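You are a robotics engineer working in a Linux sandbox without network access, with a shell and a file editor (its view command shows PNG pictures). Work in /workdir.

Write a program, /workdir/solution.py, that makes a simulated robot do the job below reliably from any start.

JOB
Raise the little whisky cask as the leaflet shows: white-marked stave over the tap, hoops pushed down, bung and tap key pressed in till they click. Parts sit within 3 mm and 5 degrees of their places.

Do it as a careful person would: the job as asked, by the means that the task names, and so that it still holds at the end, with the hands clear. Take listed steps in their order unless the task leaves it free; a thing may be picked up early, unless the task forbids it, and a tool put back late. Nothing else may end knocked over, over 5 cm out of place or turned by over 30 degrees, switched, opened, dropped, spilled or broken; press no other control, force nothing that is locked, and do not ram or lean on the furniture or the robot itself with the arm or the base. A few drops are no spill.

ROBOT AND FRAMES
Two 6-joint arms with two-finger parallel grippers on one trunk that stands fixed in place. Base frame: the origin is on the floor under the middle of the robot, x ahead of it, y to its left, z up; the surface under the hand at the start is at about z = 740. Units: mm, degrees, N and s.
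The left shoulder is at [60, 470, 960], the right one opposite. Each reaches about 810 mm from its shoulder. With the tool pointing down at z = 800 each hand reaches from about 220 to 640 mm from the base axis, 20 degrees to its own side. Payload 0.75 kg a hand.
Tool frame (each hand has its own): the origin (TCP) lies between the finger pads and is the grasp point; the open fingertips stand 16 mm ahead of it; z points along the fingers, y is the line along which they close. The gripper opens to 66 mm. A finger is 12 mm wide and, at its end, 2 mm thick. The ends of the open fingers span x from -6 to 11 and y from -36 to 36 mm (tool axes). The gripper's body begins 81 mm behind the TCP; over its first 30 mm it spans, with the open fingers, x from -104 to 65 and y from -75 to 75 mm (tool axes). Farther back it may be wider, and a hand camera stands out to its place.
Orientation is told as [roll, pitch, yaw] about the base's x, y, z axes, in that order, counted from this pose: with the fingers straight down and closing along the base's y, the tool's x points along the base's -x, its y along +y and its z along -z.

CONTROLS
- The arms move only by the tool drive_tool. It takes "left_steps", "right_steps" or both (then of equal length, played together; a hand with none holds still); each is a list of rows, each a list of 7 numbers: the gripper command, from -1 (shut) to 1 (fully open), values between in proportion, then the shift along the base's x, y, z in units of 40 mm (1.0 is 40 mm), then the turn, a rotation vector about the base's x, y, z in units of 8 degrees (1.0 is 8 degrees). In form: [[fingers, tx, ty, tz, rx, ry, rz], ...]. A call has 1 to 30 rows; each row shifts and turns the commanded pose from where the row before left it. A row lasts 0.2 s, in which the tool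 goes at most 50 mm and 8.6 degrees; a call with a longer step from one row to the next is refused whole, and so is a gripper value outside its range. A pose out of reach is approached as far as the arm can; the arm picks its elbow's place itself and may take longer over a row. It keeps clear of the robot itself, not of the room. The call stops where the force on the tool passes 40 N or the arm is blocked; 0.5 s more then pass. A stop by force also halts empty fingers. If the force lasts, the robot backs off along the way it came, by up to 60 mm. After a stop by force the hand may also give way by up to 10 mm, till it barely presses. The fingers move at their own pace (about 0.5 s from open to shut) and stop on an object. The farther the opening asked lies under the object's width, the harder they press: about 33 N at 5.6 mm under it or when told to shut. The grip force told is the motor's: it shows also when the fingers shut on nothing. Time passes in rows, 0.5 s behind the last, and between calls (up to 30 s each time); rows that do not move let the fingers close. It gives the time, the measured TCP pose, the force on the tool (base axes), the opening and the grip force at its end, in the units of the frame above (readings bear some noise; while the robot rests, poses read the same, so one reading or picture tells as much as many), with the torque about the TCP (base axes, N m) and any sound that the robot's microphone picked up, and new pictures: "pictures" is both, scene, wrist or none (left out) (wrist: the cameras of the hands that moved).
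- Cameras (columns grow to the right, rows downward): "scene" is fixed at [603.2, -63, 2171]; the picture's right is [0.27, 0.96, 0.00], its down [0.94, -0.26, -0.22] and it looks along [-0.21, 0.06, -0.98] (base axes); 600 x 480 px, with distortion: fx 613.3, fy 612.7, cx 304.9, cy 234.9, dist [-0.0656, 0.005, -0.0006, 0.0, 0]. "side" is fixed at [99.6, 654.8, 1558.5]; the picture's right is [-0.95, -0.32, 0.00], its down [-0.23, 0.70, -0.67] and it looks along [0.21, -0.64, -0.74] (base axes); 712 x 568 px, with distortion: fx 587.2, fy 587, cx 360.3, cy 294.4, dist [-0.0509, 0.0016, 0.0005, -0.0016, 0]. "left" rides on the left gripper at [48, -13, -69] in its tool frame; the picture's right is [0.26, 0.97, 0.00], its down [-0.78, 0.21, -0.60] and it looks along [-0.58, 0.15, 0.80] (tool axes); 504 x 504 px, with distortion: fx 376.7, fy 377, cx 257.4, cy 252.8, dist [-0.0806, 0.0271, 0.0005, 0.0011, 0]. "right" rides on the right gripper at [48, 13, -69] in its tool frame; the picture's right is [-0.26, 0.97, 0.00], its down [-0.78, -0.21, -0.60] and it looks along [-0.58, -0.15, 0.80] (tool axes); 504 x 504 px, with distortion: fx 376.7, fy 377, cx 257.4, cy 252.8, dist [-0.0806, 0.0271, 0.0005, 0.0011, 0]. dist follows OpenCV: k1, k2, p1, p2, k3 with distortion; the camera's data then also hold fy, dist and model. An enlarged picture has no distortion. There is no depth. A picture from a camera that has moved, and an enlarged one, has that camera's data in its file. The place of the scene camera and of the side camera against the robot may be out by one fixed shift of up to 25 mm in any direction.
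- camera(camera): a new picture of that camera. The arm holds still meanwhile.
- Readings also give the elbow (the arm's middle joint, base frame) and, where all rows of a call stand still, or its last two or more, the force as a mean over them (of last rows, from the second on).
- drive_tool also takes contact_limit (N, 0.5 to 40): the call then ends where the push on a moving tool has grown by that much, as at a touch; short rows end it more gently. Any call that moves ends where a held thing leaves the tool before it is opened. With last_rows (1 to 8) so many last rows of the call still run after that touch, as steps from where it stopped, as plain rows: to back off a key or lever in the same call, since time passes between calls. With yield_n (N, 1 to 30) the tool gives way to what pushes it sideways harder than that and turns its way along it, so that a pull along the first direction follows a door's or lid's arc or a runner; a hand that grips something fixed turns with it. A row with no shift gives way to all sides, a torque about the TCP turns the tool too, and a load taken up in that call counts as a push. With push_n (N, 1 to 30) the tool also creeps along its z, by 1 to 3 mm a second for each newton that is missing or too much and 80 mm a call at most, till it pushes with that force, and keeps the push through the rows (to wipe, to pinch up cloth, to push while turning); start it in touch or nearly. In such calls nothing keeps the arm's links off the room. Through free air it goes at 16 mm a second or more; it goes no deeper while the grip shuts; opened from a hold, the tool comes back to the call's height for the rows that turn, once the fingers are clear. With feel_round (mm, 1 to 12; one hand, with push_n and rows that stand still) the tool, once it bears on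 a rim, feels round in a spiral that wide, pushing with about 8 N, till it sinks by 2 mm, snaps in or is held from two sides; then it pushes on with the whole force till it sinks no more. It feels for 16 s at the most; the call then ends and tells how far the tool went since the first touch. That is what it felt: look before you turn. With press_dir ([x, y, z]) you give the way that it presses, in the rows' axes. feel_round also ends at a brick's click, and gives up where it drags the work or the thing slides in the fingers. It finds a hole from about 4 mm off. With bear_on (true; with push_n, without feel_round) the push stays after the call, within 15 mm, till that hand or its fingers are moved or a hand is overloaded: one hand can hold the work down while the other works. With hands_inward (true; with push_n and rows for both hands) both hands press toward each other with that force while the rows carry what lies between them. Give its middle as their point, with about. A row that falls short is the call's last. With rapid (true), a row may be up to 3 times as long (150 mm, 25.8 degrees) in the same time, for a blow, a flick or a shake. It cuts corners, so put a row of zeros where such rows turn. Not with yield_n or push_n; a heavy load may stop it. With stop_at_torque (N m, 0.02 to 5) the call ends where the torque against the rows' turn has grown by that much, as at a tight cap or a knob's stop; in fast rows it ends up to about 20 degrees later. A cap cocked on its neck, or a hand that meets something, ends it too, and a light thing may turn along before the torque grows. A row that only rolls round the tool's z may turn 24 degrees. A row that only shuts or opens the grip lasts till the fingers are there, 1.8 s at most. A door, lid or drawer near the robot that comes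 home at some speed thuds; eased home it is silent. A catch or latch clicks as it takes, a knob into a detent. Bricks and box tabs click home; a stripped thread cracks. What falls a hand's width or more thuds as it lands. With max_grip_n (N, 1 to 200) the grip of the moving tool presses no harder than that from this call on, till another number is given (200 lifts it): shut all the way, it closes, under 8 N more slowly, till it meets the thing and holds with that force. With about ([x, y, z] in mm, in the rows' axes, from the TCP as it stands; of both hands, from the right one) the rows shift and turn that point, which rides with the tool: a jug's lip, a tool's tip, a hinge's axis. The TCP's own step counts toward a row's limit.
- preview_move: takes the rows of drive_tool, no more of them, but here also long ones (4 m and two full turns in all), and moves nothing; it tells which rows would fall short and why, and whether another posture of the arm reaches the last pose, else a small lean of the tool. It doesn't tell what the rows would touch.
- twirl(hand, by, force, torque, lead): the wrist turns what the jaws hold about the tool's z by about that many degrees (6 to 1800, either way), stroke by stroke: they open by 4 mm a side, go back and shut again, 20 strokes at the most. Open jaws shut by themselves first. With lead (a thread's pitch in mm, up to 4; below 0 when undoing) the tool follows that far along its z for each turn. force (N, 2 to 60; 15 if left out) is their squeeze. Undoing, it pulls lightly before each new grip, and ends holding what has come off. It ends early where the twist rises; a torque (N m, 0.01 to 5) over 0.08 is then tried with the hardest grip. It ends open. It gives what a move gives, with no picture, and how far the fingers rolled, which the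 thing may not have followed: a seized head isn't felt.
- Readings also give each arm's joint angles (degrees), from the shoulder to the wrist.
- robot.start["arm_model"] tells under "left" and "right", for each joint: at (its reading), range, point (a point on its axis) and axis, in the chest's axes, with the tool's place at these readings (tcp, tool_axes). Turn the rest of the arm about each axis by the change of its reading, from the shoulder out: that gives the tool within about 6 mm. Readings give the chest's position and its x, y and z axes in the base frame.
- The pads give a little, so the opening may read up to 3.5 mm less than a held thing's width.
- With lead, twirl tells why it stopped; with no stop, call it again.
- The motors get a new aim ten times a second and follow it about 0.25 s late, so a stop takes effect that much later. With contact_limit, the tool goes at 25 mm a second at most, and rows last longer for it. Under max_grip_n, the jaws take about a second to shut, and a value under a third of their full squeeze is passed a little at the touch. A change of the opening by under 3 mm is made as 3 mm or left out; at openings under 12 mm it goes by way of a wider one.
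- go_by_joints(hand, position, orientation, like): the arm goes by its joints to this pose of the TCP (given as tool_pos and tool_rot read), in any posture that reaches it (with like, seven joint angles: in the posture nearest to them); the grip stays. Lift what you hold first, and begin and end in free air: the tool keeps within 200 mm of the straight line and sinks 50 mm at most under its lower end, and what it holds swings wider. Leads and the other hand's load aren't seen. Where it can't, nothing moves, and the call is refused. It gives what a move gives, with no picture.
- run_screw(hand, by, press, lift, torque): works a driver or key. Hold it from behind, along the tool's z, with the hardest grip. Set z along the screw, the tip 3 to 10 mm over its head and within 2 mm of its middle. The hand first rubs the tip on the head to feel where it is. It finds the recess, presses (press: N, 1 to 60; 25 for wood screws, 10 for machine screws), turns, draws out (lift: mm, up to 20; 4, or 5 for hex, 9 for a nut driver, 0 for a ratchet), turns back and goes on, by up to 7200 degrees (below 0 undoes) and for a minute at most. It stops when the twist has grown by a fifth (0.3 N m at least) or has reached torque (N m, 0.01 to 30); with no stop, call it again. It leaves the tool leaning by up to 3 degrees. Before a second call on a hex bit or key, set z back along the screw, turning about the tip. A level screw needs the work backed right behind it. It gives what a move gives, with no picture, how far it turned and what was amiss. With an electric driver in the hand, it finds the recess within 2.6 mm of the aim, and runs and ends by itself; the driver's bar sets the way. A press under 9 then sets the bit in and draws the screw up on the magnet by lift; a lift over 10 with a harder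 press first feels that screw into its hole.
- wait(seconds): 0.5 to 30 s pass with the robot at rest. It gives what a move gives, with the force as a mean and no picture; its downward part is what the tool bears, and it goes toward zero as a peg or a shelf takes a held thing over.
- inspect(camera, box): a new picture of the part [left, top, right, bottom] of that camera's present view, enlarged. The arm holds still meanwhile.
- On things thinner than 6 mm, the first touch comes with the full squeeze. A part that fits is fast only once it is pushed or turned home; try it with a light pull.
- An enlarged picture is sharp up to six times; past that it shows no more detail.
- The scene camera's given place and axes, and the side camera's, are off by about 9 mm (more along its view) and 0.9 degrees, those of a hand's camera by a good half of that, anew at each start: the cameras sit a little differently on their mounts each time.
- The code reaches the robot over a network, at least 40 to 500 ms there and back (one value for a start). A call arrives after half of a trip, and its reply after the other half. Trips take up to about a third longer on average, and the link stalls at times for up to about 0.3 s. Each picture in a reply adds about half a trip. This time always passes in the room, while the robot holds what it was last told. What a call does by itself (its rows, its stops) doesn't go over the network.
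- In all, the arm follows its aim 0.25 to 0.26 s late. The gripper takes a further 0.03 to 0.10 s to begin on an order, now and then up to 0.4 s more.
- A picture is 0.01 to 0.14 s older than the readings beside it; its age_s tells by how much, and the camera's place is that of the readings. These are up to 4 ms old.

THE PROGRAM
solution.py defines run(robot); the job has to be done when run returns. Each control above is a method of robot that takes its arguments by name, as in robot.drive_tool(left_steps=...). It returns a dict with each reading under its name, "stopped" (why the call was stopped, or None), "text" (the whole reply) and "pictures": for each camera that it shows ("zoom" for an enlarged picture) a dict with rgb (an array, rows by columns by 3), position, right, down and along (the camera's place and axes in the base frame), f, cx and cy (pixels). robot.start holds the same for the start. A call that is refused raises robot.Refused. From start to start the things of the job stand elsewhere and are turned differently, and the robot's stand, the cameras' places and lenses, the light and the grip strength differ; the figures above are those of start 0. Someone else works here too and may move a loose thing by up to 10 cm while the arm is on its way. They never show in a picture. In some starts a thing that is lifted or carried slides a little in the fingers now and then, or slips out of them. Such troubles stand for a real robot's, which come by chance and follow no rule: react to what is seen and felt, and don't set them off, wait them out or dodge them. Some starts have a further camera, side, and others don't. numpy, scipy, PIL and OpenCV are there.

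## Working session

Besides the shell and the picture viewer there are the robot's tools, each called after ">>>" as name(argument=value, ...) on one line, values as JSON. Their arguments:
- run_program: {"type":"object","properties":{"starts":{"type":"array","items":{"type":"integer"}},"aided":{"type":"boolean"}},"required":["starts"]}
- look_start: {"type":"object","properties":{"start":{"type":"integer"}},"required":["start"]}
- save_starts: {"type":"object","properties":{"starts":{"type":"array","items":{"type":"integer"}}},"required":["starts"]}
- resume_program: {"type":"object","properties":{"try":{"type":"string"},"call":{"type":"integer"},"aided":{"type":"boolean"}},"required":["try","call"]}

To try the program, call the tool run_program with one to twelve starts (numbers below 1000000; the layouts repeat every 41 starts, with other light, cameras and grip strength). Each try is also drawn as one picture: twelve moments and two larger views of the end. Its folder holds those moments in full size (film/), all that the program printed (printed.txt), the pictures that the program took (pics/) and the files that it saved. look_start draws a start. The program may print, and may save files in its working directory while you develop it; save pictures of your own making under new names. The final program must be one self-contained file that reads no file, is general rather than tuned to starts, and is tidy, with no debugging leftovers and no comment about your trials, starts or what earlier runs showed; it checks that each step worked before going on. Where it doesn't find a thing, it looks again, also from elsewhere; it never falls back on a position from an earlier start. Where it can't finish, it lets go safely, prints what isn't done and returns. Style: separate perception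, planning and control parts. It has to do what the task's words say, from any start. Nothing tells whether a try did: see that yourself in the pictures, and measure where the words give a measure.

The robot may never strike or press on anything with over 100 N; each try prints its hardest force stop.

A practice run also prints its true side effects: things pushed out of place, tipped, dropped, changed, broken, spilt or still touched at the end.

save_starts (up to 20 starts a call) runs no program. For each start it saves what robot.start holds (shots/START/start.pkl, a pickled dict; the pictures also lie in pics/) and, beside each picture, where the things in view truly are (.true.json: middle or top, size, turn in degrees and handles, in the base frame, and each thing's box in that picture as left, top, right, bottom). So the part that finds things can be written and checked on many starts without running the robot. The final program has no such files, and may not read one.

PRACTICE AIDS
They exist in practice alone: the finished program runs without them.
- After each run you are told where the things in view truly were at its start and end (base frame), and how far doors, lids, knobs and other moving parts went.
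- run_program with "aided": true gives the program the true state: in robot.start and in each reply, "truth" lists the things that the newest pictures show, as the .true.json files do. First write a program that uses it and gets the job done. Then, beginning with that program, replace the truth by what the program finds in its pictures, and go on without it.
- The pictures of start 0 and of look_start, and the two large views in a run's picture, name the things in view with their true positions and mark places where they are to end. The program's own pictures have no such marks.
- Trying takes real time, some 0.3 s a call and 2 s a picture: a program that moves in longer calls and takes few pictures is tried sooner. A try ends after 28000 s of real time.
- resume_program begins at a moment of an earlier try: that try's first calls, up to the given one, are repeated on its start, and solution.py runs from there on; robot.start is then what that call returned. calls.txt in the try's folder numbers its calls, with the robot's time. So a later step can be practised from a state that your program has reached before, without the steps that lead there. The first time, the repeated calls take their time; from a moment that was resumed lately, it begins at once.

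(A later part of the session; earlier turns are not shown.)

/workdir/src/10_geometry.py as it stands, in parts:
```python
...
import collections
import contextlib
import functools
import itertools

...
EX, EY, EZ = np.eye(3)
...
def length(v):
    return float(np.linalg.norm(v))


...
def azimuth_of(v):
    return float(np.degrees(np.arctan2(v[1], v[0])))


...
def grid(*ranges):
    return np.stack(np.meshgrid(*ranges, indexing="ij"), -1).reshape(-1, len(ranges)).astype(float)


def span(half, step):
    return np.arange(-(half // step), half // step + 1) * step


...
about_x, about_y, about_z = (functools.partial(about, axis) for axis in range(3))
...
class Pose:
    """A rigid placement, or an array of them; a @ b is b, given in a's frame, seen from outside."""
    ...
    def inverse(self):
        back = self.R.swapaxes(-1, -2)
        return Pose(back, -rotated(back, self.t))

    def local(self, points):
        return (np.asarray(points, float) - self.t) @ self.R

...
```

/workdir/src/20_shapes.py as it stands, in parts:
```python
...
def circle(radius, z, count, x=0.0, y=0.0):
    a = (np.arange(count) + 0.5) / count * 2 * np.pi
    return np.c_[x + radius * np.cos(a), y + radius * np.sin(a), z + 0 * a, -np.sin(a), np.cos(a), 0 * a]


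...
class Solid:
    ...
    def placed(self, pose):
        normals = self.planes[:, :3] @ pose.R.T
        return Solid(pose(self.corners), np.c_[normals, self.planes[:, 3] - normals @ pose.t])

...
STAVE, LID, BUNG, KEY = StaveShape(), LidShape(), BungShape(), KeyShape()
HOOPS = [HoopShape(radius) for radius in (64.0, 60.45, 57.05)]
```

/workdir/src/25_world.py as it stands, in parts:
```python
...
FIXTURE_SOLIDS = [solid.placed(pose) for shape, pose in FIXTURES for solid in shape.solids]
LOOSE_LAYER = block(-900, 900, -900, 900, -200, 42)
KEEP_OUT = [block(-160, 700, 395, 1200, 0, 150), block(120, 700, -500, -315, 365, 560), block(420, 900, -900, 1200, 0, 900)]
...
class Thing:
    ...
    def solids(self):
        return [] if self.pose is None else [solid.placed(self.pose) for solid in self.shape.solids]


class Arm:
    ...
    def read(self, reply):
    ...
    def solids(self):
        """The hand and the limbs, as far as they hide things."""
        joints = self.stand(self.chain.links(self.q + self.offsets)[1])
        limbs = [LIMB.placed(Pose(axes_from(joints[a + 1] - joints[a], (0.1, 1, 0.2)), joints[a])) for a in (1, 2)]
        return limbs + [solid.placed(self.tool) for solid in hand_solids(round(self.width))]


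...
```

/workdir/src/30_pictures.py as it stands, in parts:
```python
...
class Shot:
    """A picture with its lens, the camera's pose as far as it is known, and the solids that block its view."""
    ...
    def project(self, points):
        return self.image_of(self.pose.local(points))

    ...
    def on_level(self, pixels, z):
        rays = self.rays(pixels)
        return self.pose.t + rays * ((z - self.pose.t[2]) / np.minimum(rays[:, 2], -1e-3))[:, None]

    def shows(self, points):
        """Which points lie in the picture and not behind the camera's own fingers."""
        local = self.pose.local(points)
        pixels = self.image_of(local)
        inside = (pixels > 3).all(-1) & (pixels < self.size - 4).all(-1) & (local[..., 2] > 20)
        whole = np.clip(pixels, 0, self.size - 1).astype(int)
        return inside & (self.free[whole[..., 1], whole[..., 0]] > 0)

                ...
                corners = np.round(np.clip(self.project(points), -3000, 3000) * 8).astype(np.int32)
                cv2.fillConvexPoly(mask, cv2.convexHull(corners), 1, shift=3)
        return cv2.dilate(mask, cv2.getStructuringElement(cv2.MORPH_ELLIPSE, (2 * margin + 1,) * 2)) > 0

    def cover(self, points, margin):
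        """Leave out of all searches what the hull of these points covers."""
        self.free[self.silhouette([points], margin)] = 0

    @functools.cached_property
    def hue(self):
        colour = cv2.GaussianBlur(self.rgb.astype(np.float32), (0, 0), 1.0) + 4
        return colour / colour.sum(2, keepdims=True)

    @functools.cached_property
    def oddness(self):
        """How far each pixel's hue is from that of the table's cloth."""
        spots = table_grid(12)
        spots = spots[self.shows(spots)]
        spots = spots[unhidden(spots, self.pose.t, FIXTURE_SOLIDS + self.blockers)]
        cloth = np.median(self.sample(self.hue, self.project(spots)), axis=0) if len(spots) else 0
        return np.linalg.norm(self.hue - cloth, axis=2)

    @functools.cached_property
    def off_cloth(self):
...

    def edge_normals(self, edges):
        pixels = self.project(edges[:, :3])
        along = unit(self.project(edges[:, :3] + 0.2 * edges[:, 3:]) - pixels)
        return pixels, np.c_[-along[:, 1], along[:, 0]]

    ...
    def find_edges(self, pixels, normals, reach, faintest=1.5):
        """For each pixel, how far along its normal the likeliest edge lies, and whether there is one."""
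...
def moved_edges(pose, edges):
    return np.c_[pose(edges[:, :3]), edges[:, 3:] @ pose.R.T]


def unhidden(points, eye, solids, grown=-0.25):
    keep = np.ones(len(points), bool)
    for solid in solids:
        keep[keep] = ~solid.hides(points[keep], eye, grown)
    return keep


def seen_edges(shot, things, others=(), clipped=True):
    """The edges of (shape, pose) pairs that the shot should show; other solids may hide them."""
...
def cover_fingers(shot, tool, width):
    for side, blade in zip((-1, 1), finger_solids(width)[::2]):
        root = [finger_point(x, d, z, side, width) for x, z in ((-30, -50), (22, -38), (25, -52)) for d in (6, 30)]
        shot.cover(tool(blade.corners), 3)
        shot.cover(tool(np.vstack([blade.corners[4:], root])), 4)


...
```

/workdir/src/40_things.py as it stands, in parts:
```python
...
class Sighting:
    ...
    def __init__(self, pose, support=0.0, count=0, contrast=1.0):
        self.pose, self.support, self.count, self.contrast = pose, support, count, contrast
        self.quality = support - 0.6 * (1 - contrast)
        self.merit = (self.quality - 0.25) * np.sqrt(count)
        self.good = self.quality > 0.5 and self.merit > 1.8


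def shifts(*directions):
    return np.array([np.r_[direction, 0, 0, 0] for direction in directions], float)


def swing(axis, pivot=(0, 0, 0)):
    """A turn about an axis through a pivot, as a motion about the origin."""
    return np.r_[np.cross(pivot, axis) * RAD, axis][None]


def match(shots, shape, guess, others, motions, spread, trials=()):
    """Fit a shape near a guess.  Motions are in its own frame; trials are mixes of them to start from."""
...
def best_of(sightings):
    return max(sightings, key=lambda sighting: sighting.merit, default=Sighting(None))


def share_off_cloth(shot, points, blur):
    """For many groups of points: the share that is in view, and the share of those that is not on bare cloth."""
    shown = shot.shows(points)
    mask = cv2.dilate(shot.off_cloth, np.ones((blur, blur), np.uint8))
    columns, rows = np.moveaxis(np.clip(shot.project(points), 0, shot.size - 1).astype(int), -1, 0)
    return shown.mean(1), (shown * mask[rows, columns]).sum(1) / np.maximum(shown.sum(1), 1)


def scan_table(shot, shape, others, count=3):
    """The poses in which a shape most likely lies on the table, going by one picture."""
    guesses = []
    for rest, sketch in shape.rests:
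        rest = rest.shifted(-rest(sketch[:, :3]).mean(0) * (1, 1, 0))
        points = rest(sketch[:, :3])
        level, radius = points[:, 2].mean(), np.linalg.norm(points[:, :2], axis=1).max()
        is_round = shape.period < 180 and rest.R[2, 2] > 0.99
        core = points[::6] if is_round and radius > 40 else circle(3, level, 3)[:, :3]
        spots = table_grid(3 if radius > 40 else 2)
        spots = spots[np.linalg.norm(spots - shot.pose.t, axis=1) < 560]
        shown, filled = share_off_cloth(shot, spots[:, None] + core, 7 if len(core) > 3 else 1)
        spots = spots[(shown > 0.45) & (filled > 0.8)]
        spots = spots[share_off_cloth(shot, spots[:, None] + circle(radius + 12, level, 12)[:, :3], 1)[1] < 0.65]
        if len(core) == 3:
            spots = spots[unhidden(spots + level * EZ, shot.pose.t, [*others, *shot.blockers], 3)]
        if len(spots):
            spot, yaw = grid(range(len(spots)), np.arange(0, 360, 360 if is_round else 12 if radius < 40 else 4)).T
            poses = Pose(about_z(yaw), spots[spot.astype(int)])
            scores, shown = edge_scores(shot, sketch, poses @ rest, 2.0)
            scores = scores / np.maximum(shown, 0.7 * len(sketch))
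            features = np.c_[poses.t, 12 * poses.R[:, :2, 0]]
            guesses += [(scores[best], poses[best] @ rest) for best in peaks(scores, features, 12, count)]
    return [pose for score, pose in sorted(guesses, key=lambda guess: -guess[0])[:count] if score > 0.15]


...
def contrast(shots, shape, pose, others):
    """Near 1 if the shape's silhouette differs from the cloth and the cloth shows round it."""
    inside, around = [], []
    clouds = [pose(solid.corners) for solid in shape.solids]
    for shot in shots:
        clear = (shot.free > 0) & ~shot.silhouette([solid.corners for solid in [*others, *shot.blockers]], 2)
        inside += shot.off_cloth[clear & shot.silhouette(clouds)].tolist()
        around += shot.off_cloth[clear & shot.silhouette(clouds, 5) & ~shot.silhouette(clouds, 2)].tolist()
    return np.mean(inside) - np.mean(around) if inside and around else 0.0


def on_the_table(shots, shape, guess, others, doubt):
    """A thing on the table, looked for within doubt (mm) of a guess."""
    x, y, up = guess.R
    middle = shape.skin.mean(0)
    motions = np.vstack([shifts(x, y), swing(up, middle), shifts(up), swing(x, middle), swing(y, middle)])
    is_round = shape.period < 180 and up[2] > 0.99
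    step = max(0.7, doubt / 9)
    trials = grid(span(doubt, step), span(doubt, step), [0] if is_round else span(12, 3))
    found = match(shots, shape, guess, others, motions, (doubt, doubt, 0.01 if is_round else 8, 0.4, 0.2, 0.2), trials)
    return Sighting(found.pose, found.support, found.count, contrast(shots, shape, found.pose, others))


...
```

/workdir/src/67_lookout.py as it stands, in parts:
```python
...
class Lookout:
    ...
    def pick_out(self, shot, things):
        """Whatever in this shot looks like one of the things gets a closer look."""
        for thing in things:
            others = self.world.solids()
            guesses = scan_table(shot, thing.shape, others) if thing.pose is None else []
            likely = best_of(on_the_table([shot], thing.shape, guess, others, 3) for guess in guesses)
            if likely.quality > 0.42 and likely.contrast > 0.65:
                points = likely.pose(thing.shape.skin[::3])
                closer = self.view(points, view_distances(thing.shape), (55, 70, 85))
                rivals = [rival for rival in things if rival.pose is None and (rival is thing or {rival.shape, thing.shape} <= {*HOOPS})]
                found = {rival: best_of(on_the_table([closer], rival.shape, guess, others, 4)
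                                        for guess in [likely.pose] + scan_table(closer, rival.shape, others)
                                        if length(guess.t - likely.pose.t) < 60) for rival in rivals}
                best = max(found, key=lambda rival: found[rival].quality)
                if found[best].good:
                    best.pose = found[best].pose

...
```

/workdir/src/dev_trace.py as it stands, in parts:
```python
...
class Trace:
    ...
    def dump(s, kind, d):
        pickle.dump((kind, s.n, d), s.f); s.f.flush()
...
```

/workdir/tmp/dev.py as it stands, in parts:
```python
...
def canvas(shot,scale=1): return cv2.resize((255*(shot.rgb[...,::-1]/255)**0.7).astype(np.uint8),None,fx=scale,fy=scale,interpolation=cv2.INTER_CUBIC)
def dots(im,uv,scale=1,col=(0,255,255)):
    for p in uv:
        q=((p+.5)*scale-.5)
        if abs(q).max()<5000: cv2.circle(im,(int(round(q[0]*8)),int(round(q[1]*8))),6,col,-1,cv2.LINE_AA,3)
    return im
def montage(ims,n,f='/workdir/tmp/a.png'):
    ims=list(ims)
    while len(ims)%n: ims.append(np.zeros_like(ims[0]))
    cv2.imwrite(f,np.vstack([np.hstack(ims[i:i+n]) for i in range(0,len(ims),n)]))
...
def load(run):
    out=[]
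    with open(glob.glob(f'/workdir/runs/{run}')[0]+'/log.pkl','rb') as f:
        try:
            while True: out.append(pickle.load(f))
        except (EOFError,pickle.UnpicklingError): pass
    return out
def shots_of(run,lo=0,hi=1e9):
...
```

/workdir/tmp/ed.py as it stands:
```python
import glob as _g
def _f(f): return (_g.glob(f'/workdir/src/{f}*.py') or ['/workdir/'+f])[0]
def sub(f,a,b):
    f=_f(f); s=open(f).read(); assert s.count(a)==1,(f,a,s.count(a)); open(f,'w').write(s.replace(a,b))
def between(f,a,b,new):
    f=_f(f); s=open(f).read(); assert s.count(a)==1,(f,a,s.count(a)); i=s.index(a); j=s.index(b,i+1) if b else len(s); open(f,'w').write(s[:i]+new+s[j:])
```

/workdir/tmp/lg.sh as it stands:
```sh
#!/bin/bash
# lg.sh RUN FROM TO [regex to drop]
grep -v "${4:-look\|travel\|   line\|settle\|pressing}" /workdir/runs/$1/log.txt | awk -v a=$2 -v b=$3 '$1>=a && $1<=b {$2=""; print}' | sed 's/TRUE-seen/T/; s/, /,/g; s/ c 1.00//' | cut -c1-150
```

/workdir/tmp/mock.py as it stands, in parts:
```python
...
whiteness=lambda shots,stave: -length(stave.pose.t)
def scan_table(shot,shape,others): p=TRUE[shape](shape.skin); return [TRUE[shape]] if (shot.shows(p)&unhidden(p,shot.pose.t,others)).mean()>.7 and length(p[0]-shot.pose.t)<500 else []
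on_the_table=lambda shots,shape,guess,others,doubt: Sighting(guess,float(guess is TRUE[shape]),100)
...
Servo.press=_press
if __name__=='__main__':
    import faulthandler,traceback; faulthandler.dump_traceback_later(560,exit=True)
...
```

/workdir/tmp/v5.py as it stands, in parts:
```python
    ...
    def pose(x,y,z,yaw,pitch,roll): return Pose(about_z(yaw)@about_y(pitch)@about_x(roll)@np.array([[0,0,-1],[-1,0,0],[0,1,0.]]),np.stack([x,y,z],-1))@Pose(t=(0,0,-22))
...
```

```bash
cd /workdir; python - <<'E'
exec(open('tmp/ed.py').read())
sub('30_pictures','''    def edge_normals(self, edges):''','''    @functools.cached_property
    def over_table(self):
        """Which pixels have the table behind them, and not the floor."""
        columns, rows = (np.arange(1.5, size, 4) for size in self.size)
        inward = (self.on_level(grid(rows, columns)[:, ::-1], 0)[:, :2] - TABLE_CORNER).min(1)
        return cv2.resize(inward.reshape(len(rows), -1), self.size.tolist()) > 0

    def edge_normals(self, edges):''')
sub('25_world','''LOOSE_LAYER =''','''TABLE_CORNER = np.array([-196.0, -366.0])
LOOSE_LAYER =''')
between('40_things','def share_off_cloth','def scan_table','''def share_on(shot, points, mask):
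    """For many groups of points: the share that is in view, and the share of those that falls on the mask."""
    shown = shot.shows(points)
    columns, rows = np.moveaxis(np.clip(shot.project(points), 0, shot.size - 1).astype(int), -1, 0)
    return shown.mean(1), (shown * mask[rows, columns]).sum(1) / np.maximum(shown.sum(1), 1)


''')
sub('40_things','''        shown, filled = share_off_cloth(shot, spots[:, None] + core, 7 if len(core) > 3 else 1)
''','''        slack = 7 if len(core) > 3 else 1
        shown, filled = share_on(shot, spots[:, None] + core, cv2.dilate(shot.off_cloth, np.ones((slack, slack), np.uint8)))
''')
sub('40_things','''spots[share_off_cloth(shot, spots[:, None] + circle(radius + 12, level, 12)[:, :3], 1)[1] < 0.65]''','''spots[share_on(shot, spots[:, None] + circle(radius + 12, level, 12)[:, :3], shot.off_cloth * shot.over_table)[1] < 0.65]''')
sub('40_things','''clear = (shot.free > 0) & ~shot''','''clear = (shot.free > 0) & shot.over_table & ~shot''')
E
cat > tmp/b3.py <<'E'
exec(open('/workdir/tmp/dev.py').read())
for s,shape,p,n in ((4,BUNG,(129,-357,15),130),(7,KEY,(0,-360,5),98)):
    for sh in shots_of(f'017_start{s}',25,n):
        if not sh.shows(np.array([p],float))[0]: continue
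        others=FIXTURE_SOLIDS
        g=scan_table(sh,shape,others); l=best_of(on_the_table([sh],shape,x,others,3) for x in g)
        print(s,sh.n,sh.pose.t.round(),l.pose and l.pose.t.round(),round(l.support,2),l.count,round(l.contrast,2),l.good)
E
timeout 280 python tmp/b3.py
```

```text
4 25 [131. 249. 362.] [ 144. -171.   14.] 0.26 85 0.36 False
4 36 [  83. -161.  215.] [ 130. -349.    0.] 0.92 88 0.92 True
4 44 [193. -21. 290.] [260. -31.  14.] 0.43 83 0.17 False
4 46 [ 146. -114.  291.] [ 130. -349.    0.] 0.86 85 0.87 True
4 55 [ 136. -255.  288.] [ 129. -349.   -0.] 0.94 77 0.7 True
4 57 [ 144. -237.  289.] [ 129. -349.    0.] 0.97 79 0.52 True
4 59 [ 159. -232.  290.] [ 129. -349.    0.] 0.97 79 0.48 True
4 109 [ 73. 335. 269.] [ 119. -164.   14.] 0.24 89 0.35 False
4 121 [-219.  -39.  269.] [ 157. -215.   14.] 0.36 75 0.33 False
4 123 [-307.  -22.  271.] [  86. -174.   14.] 0.27 70 0.35 False
7 50 [  10. -194.  291.] [ -11. -335.   12.] 0.57 88 0.95 True
7 65 [  -4. -298.  291.] [ -11. -335.   12.] 0.53 88 0.92 False
7 69 [  71. -177.  268.] [ -11. -335.   12.] 0.6 88 0.89 True
7 95 [ 28. 501. 268.] [-149.  290.   13.] 0.33 86 0.36 False
```

```bash
cd /workdir; cat > tmp/b3.py <<'E'
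exec(open('/workdir/tmp/dev.py').read())
ims=[]
def crop(sh,shape,pose,k=4,h=45):
    im=canvas(sh,k); e=seen_edges(sh,[(shape,pose)],FIXTURE_SOLIDS); dots(im,sh.project(e[:,:3]),k,(0,0,255))
    c=(sh.project(pose(shape.skin.mean(0)))*k).astype(int); im=cv2.copyMakeBorder(im,400,400,400,400,0); c+=400
    return im[c[1]-h*k:c[1]+h*k,c[0]-h*k:c[0]+h*k]
for s,shape,ns in ((7,KEY,(50,65,69)),):
    for sh in shots_of(f'017_start{s}',min(ns),max(ns)):
        if sh.n not in ns: continue
        others=FIXTURE_SOLIDS
        g=scan_table(sh,shape,others); l=best_of(on_the_table([sh],shape,x,others,3) for x in g)
        ims.append(crop(sh,shape,l.pose))
montage(ims,3)
E
timeout 280 python tmp/b3.py
```

```text
(no output)
```

View /workdir/tmp/a.png

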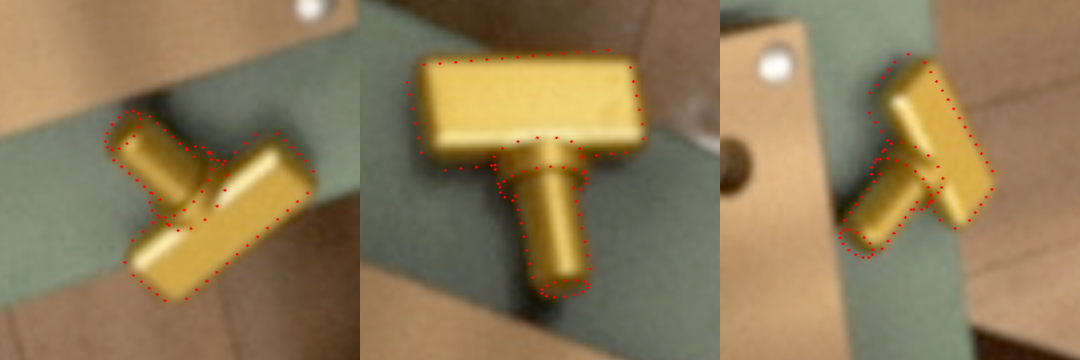

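```bash
cd /workdir; cat >> tmp/b3.py <<'E'
shots=[sh for sh in shots_of('017_start7',50,69) if sh.n in ns]; ims=[]
m=KEY.skin.mean(0); motions=np.vstack([swing(EX,m),swing(EZ,m),shifts(EY,EX,EZ),swing(EY,m)])
p=l.pose
for _ in range(2):
    f=match(shots,KEY,p,FIXTURE_SOLIDS,motions,(15,15,4,3,3,8),grid(span(24,4),span(24,4),span(4,1),span(2,1),span(2,1))); p=f.pose
    print(f.support,f.count,p.t,p.R[2],np.degrees(np.arcsin(p.R[2])), p(KEY.skin)[:,2].min())
montage([crop(sh,KEY,p) for sh in shots],3)
E
timeout 280 python tmp/b3.py; grep -n "class KeyShape" -A32 src/20_shapes.py
```

```text
0.5916030534351145 262 [ -11.15 -335.04   12.02] [ 0.12  0.97 -0.21] [  6.79  76.28 -11.87] -0.8627602853839473
0.583969465648855 262 [ -11.14 -335.12   11.79] [ 0.12  0.97 -0.2 ] [  7.17  76.2  -11.73] -1.1102073171390252
212:class KeyShape(Shape):
213-    """Shank, flange and paddle, along z from the shank's tip; the paddle's width lies along x."""
214-    SHANK, FLANGE, TOP, WIDTH, THICKNESS, ROUNDING, period = 18.0, 23.0, 39.5, 37.2, 6.6, 2.0, 180
215-
216-    def __init__(self):
217-        self.middle = (self.FLANGE + self.TOP) / 2 * EZ
218-        self.half = np.array([self.WIDTH, self.THICKNESS, self.TOP - self.FLANGE]) / 2
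219-        self.fixed_edges = np.vstack([circle(4.0, 0, 14), circle(7.3, self.SHANK, 20), circle(7.3, self.FLANGE, 14)])
220-        paddle = self.middle + (self.half - 0.5) * np.array(list(itertools.product((-1, 1), repeat=3)))
221-        self.solids = [drum(4.9, 1, self.SHANK, sides=12), drum(7.3, self.SHANK, self.FLANGE, sides=14), Solid(paddle)]
222-        self.skin = np.vstack([paddle, circle(5, 0, 6)[:, :3], circle(7.3, 20, 6)[:, :3]])
223-        steps = ((5, 0), (5, self.FLANGE - 3), (9, self.FLANGE), (self.half[0], self.FLANGE), (self.half[0], self.TOP))
224-        sketch = outline(np.array([(side * r, 0, z) for side in (-1, 1) for r, z in steps[::side]]), 4)
225-        self.rests = [(Pose(about_x(103), (0, 0, 12.5)), sketch)]
226-
227-    def edges(self, eye):
228-        """Of the paddle's rounded edges, only those on its outline show."""
229-        edges = [self.fixed_edges, flanks(4.9, 1.5, self.SHANK, eye, 7), flanks(7.3, self.SHANK, self.FLANGE, eye, 2)]
230-        for axis, signs in itertools.product(range(3), itertools.product((-1, 1), repeat=2)):
231-            along, corner = np.eye(3)[axis] * (self.half - self.ROUNDING), np.insert(signs, axis, 0)
232-            middle = self.middle + corner * (self.half - self.ROUNDING)
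233-            out = unit(np.cross(along, eye - middle))
234-            out *= np.sign(out @ corner)
235-            if (out * corner >= 0).all():
236-                edges.append(line(middle - along, middle + along, round(length(along) / 1.3)) + np.r_[self.ROUNDING * out, 0, 0, 0])
237-        return np.vstack(edges)
238-
239-
240-FINGERTIP = np.array([3.2, 0.0, 16.3])
241-PAD = np.array([2.8, 0.0, 11.0])
242-
243-
244-def finger_point(x, outward, z, side, width):
```

View /workdir/tmp/a.png

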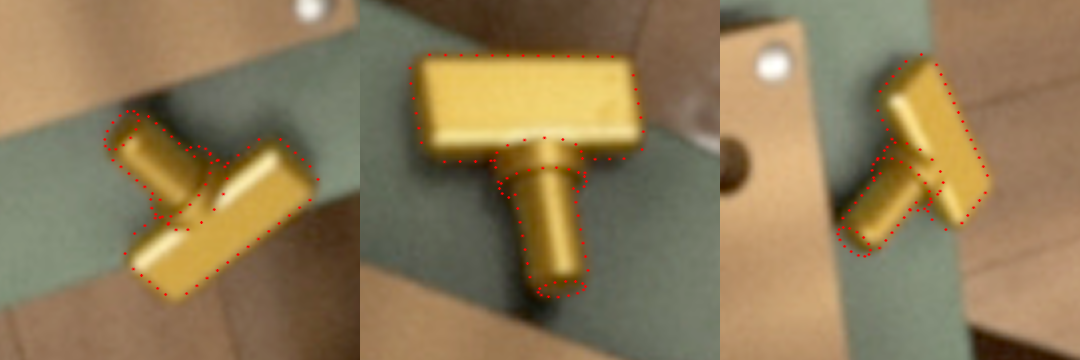

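```bash
cd /workdir; grep -h "at_rest tap key\|at_rest bung" runs/017*/log.txt | cut -c13-120 | head -40; tmp/lg.sh 017_start2 800 900 | cut -c1-110
```

```text
 at_rest bung 1 sup 0.81 n 79 c 0.00 BAD [-135.6, -295.6, -0.2] yaw 0 tilt 0 
 at_rest bung 2 sup 0.84 n 147 c 1.00 home[-0.8, 0.1, 9.6, 0.1, -0.1, 0.0] 
 at_rest bung 1 sup 0.96 n 73 c 1.00 home[0.1, -0.5, 9.2, -0.5, 0.0, -0.0] 
 at_rest bung 2 sup 0.87 n 145 c 1.00 home[0.3, -0.7, 0.4, 0.4, 0.2, 0.0] 
 at_rest bung 1 sup 0.94 n 82 c 0.91 [122.5, -311.2, -0.2] yaw 105 tilt 0 
 at_rest bung 2 sup 0.83 n 143 c 1.00 home[-0.6, 0.0, 7.4, -0.5, -0.2, -0.0] 
 at_rest bung 1 sup 0.88 n 75 c 1.00 home[-1.4, 0.1, 6.9, 0.0, 0.3, 0.0] 
 at_rest bung 2 sup 0.86 n 121 c 1.00 home[-0.5, -0.0, -0.1, -0.2, -0.3, 0.0] 
 at_rest bung 1 sup 0.91 n 82 c 0.66 [-162.1, -194.9, -0.1] yaw 135 tilt 0 
 at_rest bung 2 sup 0.87 n 143 c 1.00 home[0.2, 0.1, 6.7, -0.1, -0.1, -0.0] 
 at_rest bung 1 sup 0.79 n 76 c 1.00 home[-0.6, 0.2, 6.1, 0.5, 0.2, 0.0] 
 at_rest bung 2 sup 0.95 n 149 c 1.00 home[-0.1, 0.3, 0.2, 0.3, -0.2, -0.0] 
 at_rest tap key 1 sup 0.67 n 81 c 0.84 [79.5, -309.1, 12.5] yaw -95 tilt 103 
 at_rest tap key 2 sup 0.66 n 178 c 0.97 [-151.7, -93.0, 12.5] yaw 30 tilt 103 
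 at_rest tap key 1 sup 0.86 n 88 c 0.96 [-151.6, -93.0, 12.5] yaw 30 tilt 103 
 at_rest tap key 2 sup 0.71 n 121 c 1.00 home[0.0, -0.3, 11.2, 0.4, 0.5, 0.5] 
 at_rest tap key 1 sup 0.84 n 62 c 1.00 home[0.2, 0.0, 11.9, 0.3, -0.3, 0.5] 
 at_rest tap key 2 sup 0.76 n 93 c 1.00 home[-0.2, 0.1, 0.5, 0.8, 0.4, -0.4] 
 at_rest bung 1 sup 0.67 n 82 c 0.63 BAD [-142.4, 10.6, -0.1] yaw 0 tilt 0 
 at_rest bung 2 sup 0.76 n 149 c 1.00 home[-0.7, 1.0, 9.7, 0.7, 0.1, -0.0] 
 at_rest bung 1 sup 0.82 n 76 c 1.00 home[0.4, -0.1, 8.2, -0.3, -0.2, 0.0] 
 at_rest bung 2 sup 0.83 n 106 c 1.00 home[-1.5, -0.2, -0.1, -0.4, -0.7, 0.0] 
 at_rest tap key 1 sup 0.73 n 90 c 0.98 [-128.1, -273.5, 12.5] yaw 8 tilt 103 
 at_rest tap key 2 sup 0.70 n 122 c 1.00 home[0.3, 0.3, 11.4, 0.7, -0.9, 1.8] 
 at_rest tap key 1 sup 0.83 n 60 c 1.00 home[0.1, -0.1, 12.4, -1.4, -0.9, 1.1] 
 at_rest tap key 2 sup 0.69 n 91 c 1.00 home[0.1, 0.5, 0.6, -0.1, -1.6, 1.4] 
800  at_rest bung 2 sup 0.95 n 149 home[-0.1,0.3,0.2,0.3,-0.2,-0.0]
801  SEARCH ['tap key']
821  FOUND tap key [79.4,-309.5,12.5] yaw -95 tilt 103
821  TAKE right tap key grip 5 slant 0 [79.4,-309.5,12.5] yaw -95 tilt 103
823  at_rest tap key 1 sup 0.67 n 81 c 0.84 [79.5,-309.1,12.5] yaw -95 tilt 103
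828  shut 37.0
833  in_fingers 2 sup 0.84 n 136 [-0.1,0.3,-0.7,-0.1,-0.1,0.0]
837  lowered True [0.1,-0.6,0.5,-0.0,0.0,0.0]
844  at_rest tap key 2 sup 0.66 n 178 c 0.97 [-151.7,-93.0,12.5] yaw 30 tilt 103
844  TAKE right tap key grip 8 slant 30 [-151.7,-93.0,12.5] yaw 30 tilt 103
846  at_rest tap key 1 sup 0.86 n 88 c 0.96 [-151.6,-93.0,12.5] yaw 30 tilt 103
853  shut 37.0
858  in_fingers 2 sup 0.80 n 153 [0.1,-0.4,-1.2,-1.2,0.1,0.0]
864  lowered True [0.8,0.4,1.0,-0.3,-0.1,-0.1]
871  at_rest tap key 2 sup 0.71 n 121 home[0.0,-0.3,11.2,0.4,0.5,0.5]
871  TAKE left tap key grip 80 slant 25 home[0.0,-0.3,11.2,0.4,0.5,0.5]
875  at_rest tap key 1 sup 0.84 n 62 home[0.2,0.0,11.9,0.3,-0.3,0.5]
881  shut 37.0
881  PRESS [-0.0,-0.0,-30.0] at [-86.3,0.9,120.4] r 86.3 16.9
883  TEXT heard: snap
884  pressed to [-86.5,0.8,109.6] r 86.5 click True
892  at_rest tap key 2 sup 0.76 n 93 home[-0.2,0.1,0.5,0.8,0.4,-0.4]
```

```bash
cd /workdir; sed -n 112,200p src/30_pictures.py; cat > tmp/b4.py <<'E'
exec(open('/workdir/tmp/dev.py').read())
out=[]
for s in (0,1,2,3,4,5,6,10,14,21,32):
    c=0
    for kind,n,d in load(f'017_start{s}'):
        if kind!='shot' or not d['ok']: continue
        p=d['things'][-1][1]
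        if p is None: continue
        p=Pose(*p); cam=Pose(*d['pose']); l=cam.local(p.t)
        if l[2]<20 or l[2]>300 or np.abs(l[:2]/l[2]).max()>0.55: continue
        sh=Shot(dict(d['pic'],rgb=cv2.imdecode(d['jpg'],1)[...,::-1])); sh.pose=cam; cover_fingers(sh,Pose(*d['tool']),d['width'])
        if not sh.shows(p(KEY.skin)).all(): continue
        others=FIXTURE_SOLIDS+[STAVE.solids[0].placed(Pose(*q)) for nm,q,_ in d['things'] if nm=='stave' and q]
        if len(seen_edges(sh,[(KEY,p)],others))<45: continue
        m=KEY.skin.mean(0)
        f=match([sh],KEY,p,others,np.vstack([shifts(EX,EY,EZ),swing(EX,m),swing(EY,m),swing(EZ,m)]),(1.5,1.5,1.5,1,1,1),grid(span(2,1),span(2,1),span(2,1)))
        if f.support>0.4: out.append((s,n,d,(f.pose.R,f.pose.t))); print(s,n,round(l[2]),round(f.support,2),f.count,end=' | '); c+=1
        if c>4 and s not in (2,21): break
pickle.dump(out,open('/workdir/tmp/keyshots.pkl','wb'))
E
timeout 580 python tmp/b4.py
```

```text
        along = np.c_[-normals[:, 1], normals[:, 0]][:, None]
        profile = sum(self.sample(self.tone, across + k * along) for k in (-2, -1, 0, 1, 2)) / 5
        slope = np.linalg.norm(profile[:, 2:] - profile[:, :-2], axis=2) / 2
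        middle, steps = slope[:, 1:-1], steps[2:-2]
        peak = (middle >= slope[:, 2:]) & (middle > slope[:, :-2]) & (middle > faintest)
        merit = peak * np.sqrt(np.minimum(middle, 25)) * np.exp(-0.5 * (steps / (0.6 * reach)) ** 2)
        best, rows = merit.argmax(1), np.arange(len(pixels))
        a, b, c = (slope[rows, best + k] for k in range(3))
        return steps[best] + 0.5 * (a - c) / np.minimum(a - 2 * b + c, -1e-6), merit[rows, best] > 0


def doubled(normals):
    return np.stack([normals[..., 0] ** 2 - normals[..., 1] ** 2, 2 * normals[..., 0] * normals[..., 1]], -1)


def moved_edges(pose, edges):
    return np.c_[pose(edges[:, :3]), edges[:, 3:] @ pose.R.T]


def unhidden(points, eye, solids, grown=-0.25):
    keep = np.ones(len(points), bool)
    for solid in solids:
        keep[keep] = ~solid.hides(points[keep], eye, grown)
    return keep


def seen_edges(shot, things, others=(), clipped=True):
    """The edges of (shape, pose) pairs that the shot should show; other solids may hide them."""
    eye = shot.pose.t
    edges = np.vstack([moved_edges(pose, shape.edges(pose.local(eye))) for shape, pose in things])
    if clipped:
        edges = edges[shot.shows(edges[:, :3])]
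    edges = edges[np.abs((unit(edges[:, :3] - eye) * edges[:, 3:]).sum(1)) < 0.995]
    edges = edges[unhidden(edges[:, :3], eye, [s.placed(pose) for shape, pose in things for s in shape.solids])]
    return edges[unhidden(edges[:, :3], eye, [*others, *shot.blockers], 0.8)]


class Fit:
    """The outcome of fitting edges: a step along the allowed motions, and how well it is known."""

    def __init__(self, step, information, support, count):
        self.step, self.information, self.support, self.count = step, information, support, count


def edge_equations(shot, edges, centre, move, reach):
    """Per edge found near where the moved edges show: its pixels for each motion, and its offset."""
    R = turn(move[3:])
    arms = (edges[:, :3] - centre) @ R.T
    moved = np.c_[arms + centre + move[:3], edges[:, 3:] @ R.T]
    pixels, normals = shot.edge_normals(moved)
    offset, found = shot.find_edges(pixels, normals, reach)
    per_mm = np.stack([((shot.project(moved[:, :3] + 0.01 * e) - pixels) * normals).sum(1) * 100 for e in np.eye(3)], 1)
    return np.c_[per_mm, np.cross(arms, per_mm) * RAD, offset][found & shot.shows(moved[:, :3])]


def fit_edges(views, centre, spread, reaches=(6, 4, 3, 2), motions=np.eye(6), start=None):
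    """Move edges rigidly (shift, turn about centre) onto the edges in (shot, edges) views.

    The move is a mix of the rows of motions, each expected within its spread.
    """
    views = [(shot, edges) for shot, edges in views if len(edges) >= 6]
    count = sum(len(edges) for _, edges in views)
    prior = np.diag(1 / np.asarray(spread, float) ** 2)
    step = np.zeros(len(motions)) if start is None else np.array(start, float)
    information, support = 0 * prior, 0.0
    for reach in reaches if views else ():
        equations = np.vstack([edge_equations(shot, edges, centre, step @ motions, reach) for shot, edges in views])
        J, offset, change = equations[:, :6] @ motions.T, equations[:, 6], np.zeros(len(step))
        for scale in (reach, reach / 2, reach / 3, reach / 4, reach / 4):
            weight = 1 / (1 + ((offset - J @ change) / scale) ** 2) ** 2 / max(1.0, np.sqrt(len(offset)) / 4)
            information = J.T @ (J * weight[:, None])
            change = np.linalg.solve(information + prior, J.T @ (weight * offset) - prior @ step)
        step = step + change
        support = float((np.abs(offset - J @ change) < 1.0).sum()) / count
    return Fit(step, information, support, count)


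def edge_scores(shot, edges, poses, blur):
    """For many poses of these edges: how well they lie along the picture's, and how many are in view."""
    if not len(edges):
        return np.zeros((2, len(poses.t)))
    scores, counts = [], []
    for first in range(0, len(poses.t), 2000):
        seen = shot.pose.inverse() @ poses[first:first + 2000]
        local = seen(edges[:, :3]).astype(np.float32)
        ways = (edges[:, 3:] @ seen.R.swapaxes(-1, -2)).astype(np.float32)
        along = unit(ways[..., :2] * local[..., 2:] - local[..., :2] * ways[..., 2:])
        pixels = shot.image_of(local)
        inside = (pixels > 2).all(-1) & (pixels < shot.size - 3).all(-1) & (shot.sample(shot.free, pixels) > 0)
0 67 285 0.66 88 | 0 310 289 0.76 79 | 2 823 155 0.7 81 | 2 844 191 0.74 90 | 2 858 199 0.73 82 | 2 869 156 0.7 67 | 2 871 214 0.71 55 | 2 875 134 0.8 61 | 2 889 160 0.72 46 | 2 892 211 0.84 45 | 3 69 281 0.7 93 | 3 75 286 0.6 85 | 3 93 289 0.66 88 | 3 840 288 0.53 87 | 3 842 274 0.67 88 | 4 55 265 0.48 87 | 4 57 286 0.51 86 | 4 59 265 0.66 87 | 4 736 294 0.42 84 | 4 890 287 0.6 87 | 5 614 282 0.65 95 | 5 720 288 0.63 95 | 5 756 293 0.66 88 | 5 778 295 0.56 88 | 5 822 282 0.47 88 | 6 770 265 0.67 87 | 6 850 286 0.6 88 | 6 894 256 0.77 88 | 6 928 292 0.83 86 | 6 932 252 0.54 83 | 10 37 265 0.48 85 | 10 815 278 0.57 88 | 10 864 295 0.52 82 | 10 868 239 0.61 84 | 10 922 275 0.42 84 | 14 624 279 0.56 82 | 14 666 292 0.82 93 | 14 734 297 0.59 87 | 14 774 280 0.6 87 | 14 776 291 0.56 86 | 21 40 231 0.48 88 | 21 1064 198 0.78 83 | 21 1072 156 0.67 67 | 21 1074 213 0.69 54 | 21 1077 126 0.78 60 | 21 1089 162 0.72 57 | 21 1091 213 0.67 52 | 32 41 256 0.59 88 | 
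```

```bash
cd /workdir; cat > tmp/b5.py <<'E'
exec(open('/workdir/tmp/dev.py').read())
data=[]
for s,n,d,p in pickle.load(open('/workdir/tmp/keyshots.pkl','rb')):
    sh=Shot(dict(d['pic'],rgb=cv2.imdecode(d['jpg'],1)[...,::-1])); sh.pose=Pose(*d['pose']); cover_fingers(sh,Pose(*d['tool']),d['width']); sh.d=d
    data.append((s,n,sh,Pose(*p)))
def group(e):
    p,t=e[:3],e[3:]
    if abs(p[2])<.01: return 'tip'
    if abs(p[2]-18)<.01 and abs(t[2])<.1: return 'flange lo'
    if abs(p[2]-23)<.01 and abs(length(p[:2])-7.3)<.01 and abs(t[2])<.1: return 'flange hi'
    if p[2]<=18.01 and length(p[:2])<6: return 'shank'
    if p[2]<=23.01 and abs(t[2])>.9: return 'flange side'
    return 'paddle '+'xyz'[np.abs(t).argmax()]+(' top' if p[2]>35 and abs(t[2])<.5 else '')
G=collections.defaultdict(list); ims=[]
def crop(sh,shape,pose,h=36):
    k=4; im=canvas(sh,k); e=seen_edges(sh,[(shape,pose)],FIXTURE_SOLIDS); px,nr=sh.edge_normals(e); off,found=sh.find_edges(px,nr,2); ok=found&(abs(off)<1)
    dots(im,px[ok],k,(255,0,0)); dots(im,px[~ok],k,(0,0,255))
    c=(sh.project(pose(shape.skin.mean(0)))*k).astype(int); im=cv2.copyMakeBorder(im,400,400,400,400,0); c+=400
    return im[c[1]-h*k:c[1]+h*k,c[0]-h*k:c[0]+h*k]
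if __name__=='__main__':
  for s,n,sh,p in data:
    if p.t[2]>20: continue
    e=seen_edges(sh,[(KEY,p)],FIXTURE_SOLIDS); px,nr=sh.edge_normals(e); off,found=sh.find_edges(px,nr,3)
    loc=moved_edges(p.inverse(),e)
    for l,a,b,o,f in zip(loc,px,nr,off,found):
        g=group(l); c=KEY.middle if 'paddle' in g else np.array([0,0,{'tip':5,'shank':l[2]}.get(g,20.5)])
        G[g].append((o*np.sign((a-sh.project(p(c)))@b),f))
    if (s,n) in ((4,55),(5,822),(10,37),(21,40),(10,922),(2,823),(6,928),(32,41)): ims.append(crop(sh,KEY,p,40))
  for g,v in G.items():
    v=np.array(v); f=v[:,1]>0; print(g,len(v),'found',f.mean().round(2),'in',(f&(abs(v[:,0])<1)).mean().round(2),np.percentile(v[f,0],(10,25,50,75,90)))
  montage(ims,4)
E
timeout 580 python tmp/b5.py
```

```text
tip 466 found 0.99 in 0.65 [-1.35 -0.77 -0.07  0.65  1.39]
flange lo 519 found 0.99 in 0.76 [-1.12 -0.56 -0.06  0.48  1.02]
flange hi 306 found 0.98 in 0.52 [-1.29 -0.7   0.24  1.15  1.71]
shank 504 found 0.94 in 0.74 [-1.26 -0.71 -0.25 -0.06  0.07]
flange side 144 found 0.99 in 0.82 [-1.56 -0.53 -0.17 -0.01  0.18]
paddle x 307 found 0.9 in 0.43 [-2.76 -1.79 -0.83 -0.11  0.59]
paddle x top 464 found 0.99 in 0.49 [-2.75 -1.99 -0.8  -0.06  0.12]
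paddle y 34 found 1.0 in 0.59 [-2.62 -2.02 -0.54 -0.11  0.12]
paddle y top 32 found 0.97 in 0.62 [-2.46 -1.88 -0.45 -0.11  0.1 ]
paddle z 359 found 0.93 in 0.43 [-2.76 -1.98 -0.99 -0.08  0.53]
```

View /workdir/tmp/a.png

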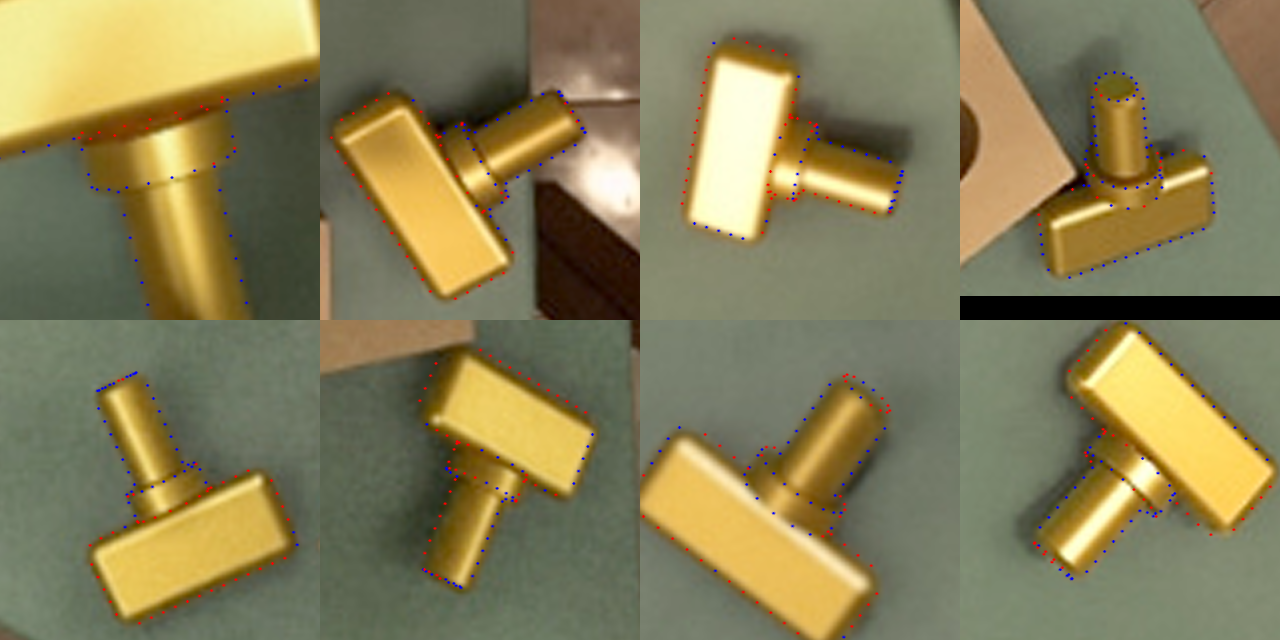

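```bash
cd /workdir; cat > tmp/b6.py <<'E'
__name__='x'
exec(open('/workdir/tmp/b5.py').read())
import copy
def hued(sh,k,w,off):
    s=copy.copy(sh); s._grain={}; c=cv2.GaussianBlur(sh.rgb.astype(np.float32),(0,0),0.8)+off
    s.tone=(c/c.sum(2,keepdims=True)*k+w*sh.tone).astype(np.float32); return s
D=[x for x in data if x[3].t[2]<20]
for label,f in [('plain',lambda s:s)]+[((k,w,o),lambda s,k=k,w=w,o=o:hued(s,k,w,o)) for k,w,o in ((400,0,10),(400,.2,10),(400,.4,10),(400,.2,30))]:
    r=[on_the_table([f(sh)],KEY,Pose(about_z(azimuth_of(p.R[:,0])),p.t*(1,1,0))@KEY.rests[0][0],FIXTURE_SOLIDS,3) for s,n,sh,p in D]
    sup=np.array([x.support for x in r]); C=np.array([x.pose(KEY.middle) for x in r]); S=np.array([x[0]+100*(x[0]==2)*x[1] for x in D])
    print(label,np.percentile(sup,(0,10,50,90)),'scatter',np.sqrt(np.mean([((C[i]-C[S==S[i]].mean(0))**2).sum() for i in range(len(D))])).round(2))
E
timeout 580 python tmp/b6.py
```

```text
plain [0.44 0.5  0.61 0.74] scatter 0.48
(400, 0, 10) [0.64 0.66 0.78 0.85] scatter 0.43
(400, 0.2, 10) [0.63 0.69 0.81 0.85] scatter 0.41
(400, 0.4, 10) [0.63 0.72 0.81 0.87] scatter 0.37
(400, 0.2, 30) [0.61 0.73 0.82 0.91] scatter 0.36
```

```bash
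cd /workdir; cat > tmp/b7.py <<'E'
exec(open('/workdir/tmp/dev.py').read())
import copy
def hued(sh,k,w,off):
    s=copy.copy(sh); s._grain={}; c=cv2.GaussianBlur(sh.rgb.astype(np.float32),(0,0),0.8)+off
    s.tone=(c/c.sum(2,keepdims=True)*k+w*sh.tone).astype(np.float32); return s
R=collections.defaultdict(list)
for s in (0,1,2,3,4,5,6,7,10,14,21,32):
    cnt=collections.Counter()
    for kind,n,d in load(f'017_start{s}'):
        if kind!='shot' or not d['ok'] or n>450: continue
        for i,shape in ((12,HOOPS[0]),(14,HOOPS[2]),(15,LID),(16,BUNG)):
            p=d['things'][i][1]
            if p is None or cnt[i]>2: continue
            p=Pose(*p); cam=Pose(*d['pose']); l=cam.local(p.t)
            if p.t[2]>5 or l[2]<20 or l[2]>320 or np.abs(l[:2]/l[2]).max()>0.55: continue
            sh=Shot(dict(d['pic'],rgb=cv2.imdecode(d['jpg'],1)[...,::-1])); sh.pose=cam; cover_fingers(sh,Pose(*d['tool']),d['width'])
            others=FIXTURE_SOLIDS+[STAVE.solids[0].placed(Pose(*q)) for nm,q,_ in d['things'] if nm=='stave' and q]
            if sh.shows(p(shape.skin)).mean()<.8 or unhidden(p(shape.skin),cam.t,others).mean()<.8: continue
            a=on_the_table([sh],shape,p,others,3); b=on_the_table([hued(sh,400,.3,25)],shape,p,others,3); cnt[i]+=1
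            R[i].append((a.support,b.support,a.contrast,length(a.pose.t-b.pose.t)))
for i,v in R.items(): print(i,len(v),np.percentile(v,(0,10,50,90),axis=0).T.round(2).tolist())
E
timeout 580 python tmp/b7.py
```

```text
15 31 [[0.72, 0.79, 0.86, 0.91], [0.6, 0.64, 0.79, 0.87], [-0.86, 0.67, 0.94, 0.99], [0.08, 0.11, 0.18, 0.29]]
14 19 [[0.74, 0.81, 0.9, 0.93], [0.48, 0.56, 0.73, 0.81], [0.48, 0.52, 0.84, 0.98], [0.21, 0.31, 0.49, 0.66]]
12 27 [[0.46, 0.77, 0.84, 0.94], [0.55, 0.6, 0.71, 0.79], [0.61, 0.71, 0.9, 0.99], [0.18, 0.31, 0.55, 0.9]]
16 20 [[0.73, 0.84, 0.91, 0.95], [0.61, 0.67, 0.8, 0.88], [0.49, 0.71, 0.87, 0.94], [0.04, 0.08, 0.14, 0.33]]
```

```bash
cd /workdir; head -22 src/10_geometry.py; python - <<'E'
exec(open('tmp/ed.py').read())
sub('10_geometry','import contextlib\n','import contextlib\nimport copy\n')
sub('30_pictures','''    @functools.cached_property
    def oddness(self):''','''    @functools.cached_property
    def by_hue(self):
        """The same shot with edges of hue to the fore: rounded brass shows its true outline that way."""
        shot, colour = copy.copy(self), cv2.GaussianBlur(self.rgb.astype(np.float32), (0, 0), 0.8) + 25
        shot.tone, shot._grain = 400 * colour / colour.sum(2, keepdims=True) + 0.3 * self.tone, {}
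        return shot

    @functools.cached_property
    def oddness(self):''')
sub('40_things','''    found = match(shots, shape, guess, others, motions, (doubt, doubt, 0.01 if is_round else 8, 0.4, 0.2, 0.2), trials)
''','''    found = match([shot.by_hue if shape is KEY else shot for shot in shots], shape, guess, others, motions,
                  (doubt, doubt, 0.01 if is_round else 8, 0.4, 0.2, 0.2), trials)
''')
sub('40_things','support - 0.6 * (1 - contrast)','support - min(0.6 * (1 - contrast), 0.2)')
sub('67_lookout','if likely.quality > 0.42 and likely.contrast > 0.65:','if likely.quality > 0.42:')
E
cat > tmp/b3.py <<'E'
exec(open('/workdir/tmp/dev.py').read())
for s,n in ((4,130),(7,98)):
    for sh in shots_of(f'017_start{s}',25,n):
        others=FIXTURE_SOLIDS+[STAVE.solids[0].placed(Pose(*q)) for nm,q,_ in sh.d['things'] if nm=='stave' and q]
        for name,shape in (('key',KEY),('bung',BUNG)):
            g=scan_table(sh,shape,others); l=best_of(on_the_table([sh],shape,x,others,3) for x in g)
            if l.quality>0.33: print(s,sh.n,name,l.pose and l.pose.t.round(),round(l.support,2),l.count,round(l.contrast,2),l.good)
E
timeout 580 python tmp/b3.py
```

```text
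"""Raise a small whisky cask: twelve staves, three hoops, lid, bung and tap key.

Parts of this file: geometry, the arms' kinematics, shapes of the things, perception,
planning, control, and the steps of the job.  Units are mm, degrees and N.
"""
import collections
import contextlib
import functools
import itertools

import cv2
import numpy as np
from scipy.sparse.csgraph import dijkstra
from scipy.spatial import ConvexHull
from scipy.spatial.distance import cdist
from scipy.spatial.transform import Rotation

cv2.setNumThreads(1)

# ======================================================================================
# Geometry
# ======================================================================================
4 28 bung [-166.  271.   14.] 0.61 38 0.81 False
4 36 bung [ 130. -349.    0.] 0.92 88 0.92 True
4 40 key [ 101. -277.   13.] 0.51 37 0.8 False
4 46 bung [ 130. -349.    0.] 0.86 85 0.87 True
4 51 key [  53. -372.   13.] 0.8 69 0.96 True
4 51 bung [ 135. -335.    0.] 0.54 46 0.37 False
4 53 key [  53. -372.   13.] 0.8 88 0.87 True
4 55 key [  53. -372.   13.] 0.87 87 0.93 True
4 55 bung [ 129. -349.   -0.] 0.94 77 0.7 True
4 57 key [  53. -372.   13.] 0.9 86 0.97 True
4 57 bung [ 129. -349.    0.] 0.97 79 0.52 True
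4 59 key [  53. -372.   13.] 0.9 87 0.91 True
4 59 bung [ 129. -349.    0.] 0.97 79 0.48 True
4 71 key [  53. -372.   13.] 0.84 91 0.93 True
4 79 key [-200.  208.   12.] 0.57 37 0.34 False
4 101 key [-95. 356.  12.] 0.53 47 0.16 False
7 46 key [ 208. -273.   13.] 0.53 40 0.8 False
7 48 key [ 52. -21.  12.] 0.56 34 0.59 False
7 48 bung [ 184. -289.   -0.] 0.77 84 0.92 True
7 50 key [ -10. -336.   12.] 0.73 88 0.96 True
7 50 bung [ 182. -289.    0.] 0.82 83 0.88 True
7 52 bung [ 182. -289.   -0.] 0.98 61 0.95 True
7 58 bung [ 183. -289.   -0.] 0.84 82 0.74 True
7 61 bung [ 183. -289.   -0.] 1.0 61 0.97 True
7 63 bung [ 183. -288.   -0.] 1.0 65 0.95 True
7 65 key [ -10. -335.   13.] 0.75 89 0.89 True
7 69 key [ -10. -336.   12.] 0.6 88 0.96 True
7 87 bung [ 183. -289.   -0.] 0.81 79 0.91 True
7 89 bung [ 181. -289.    0.] 0.73 83 0.94 True
```

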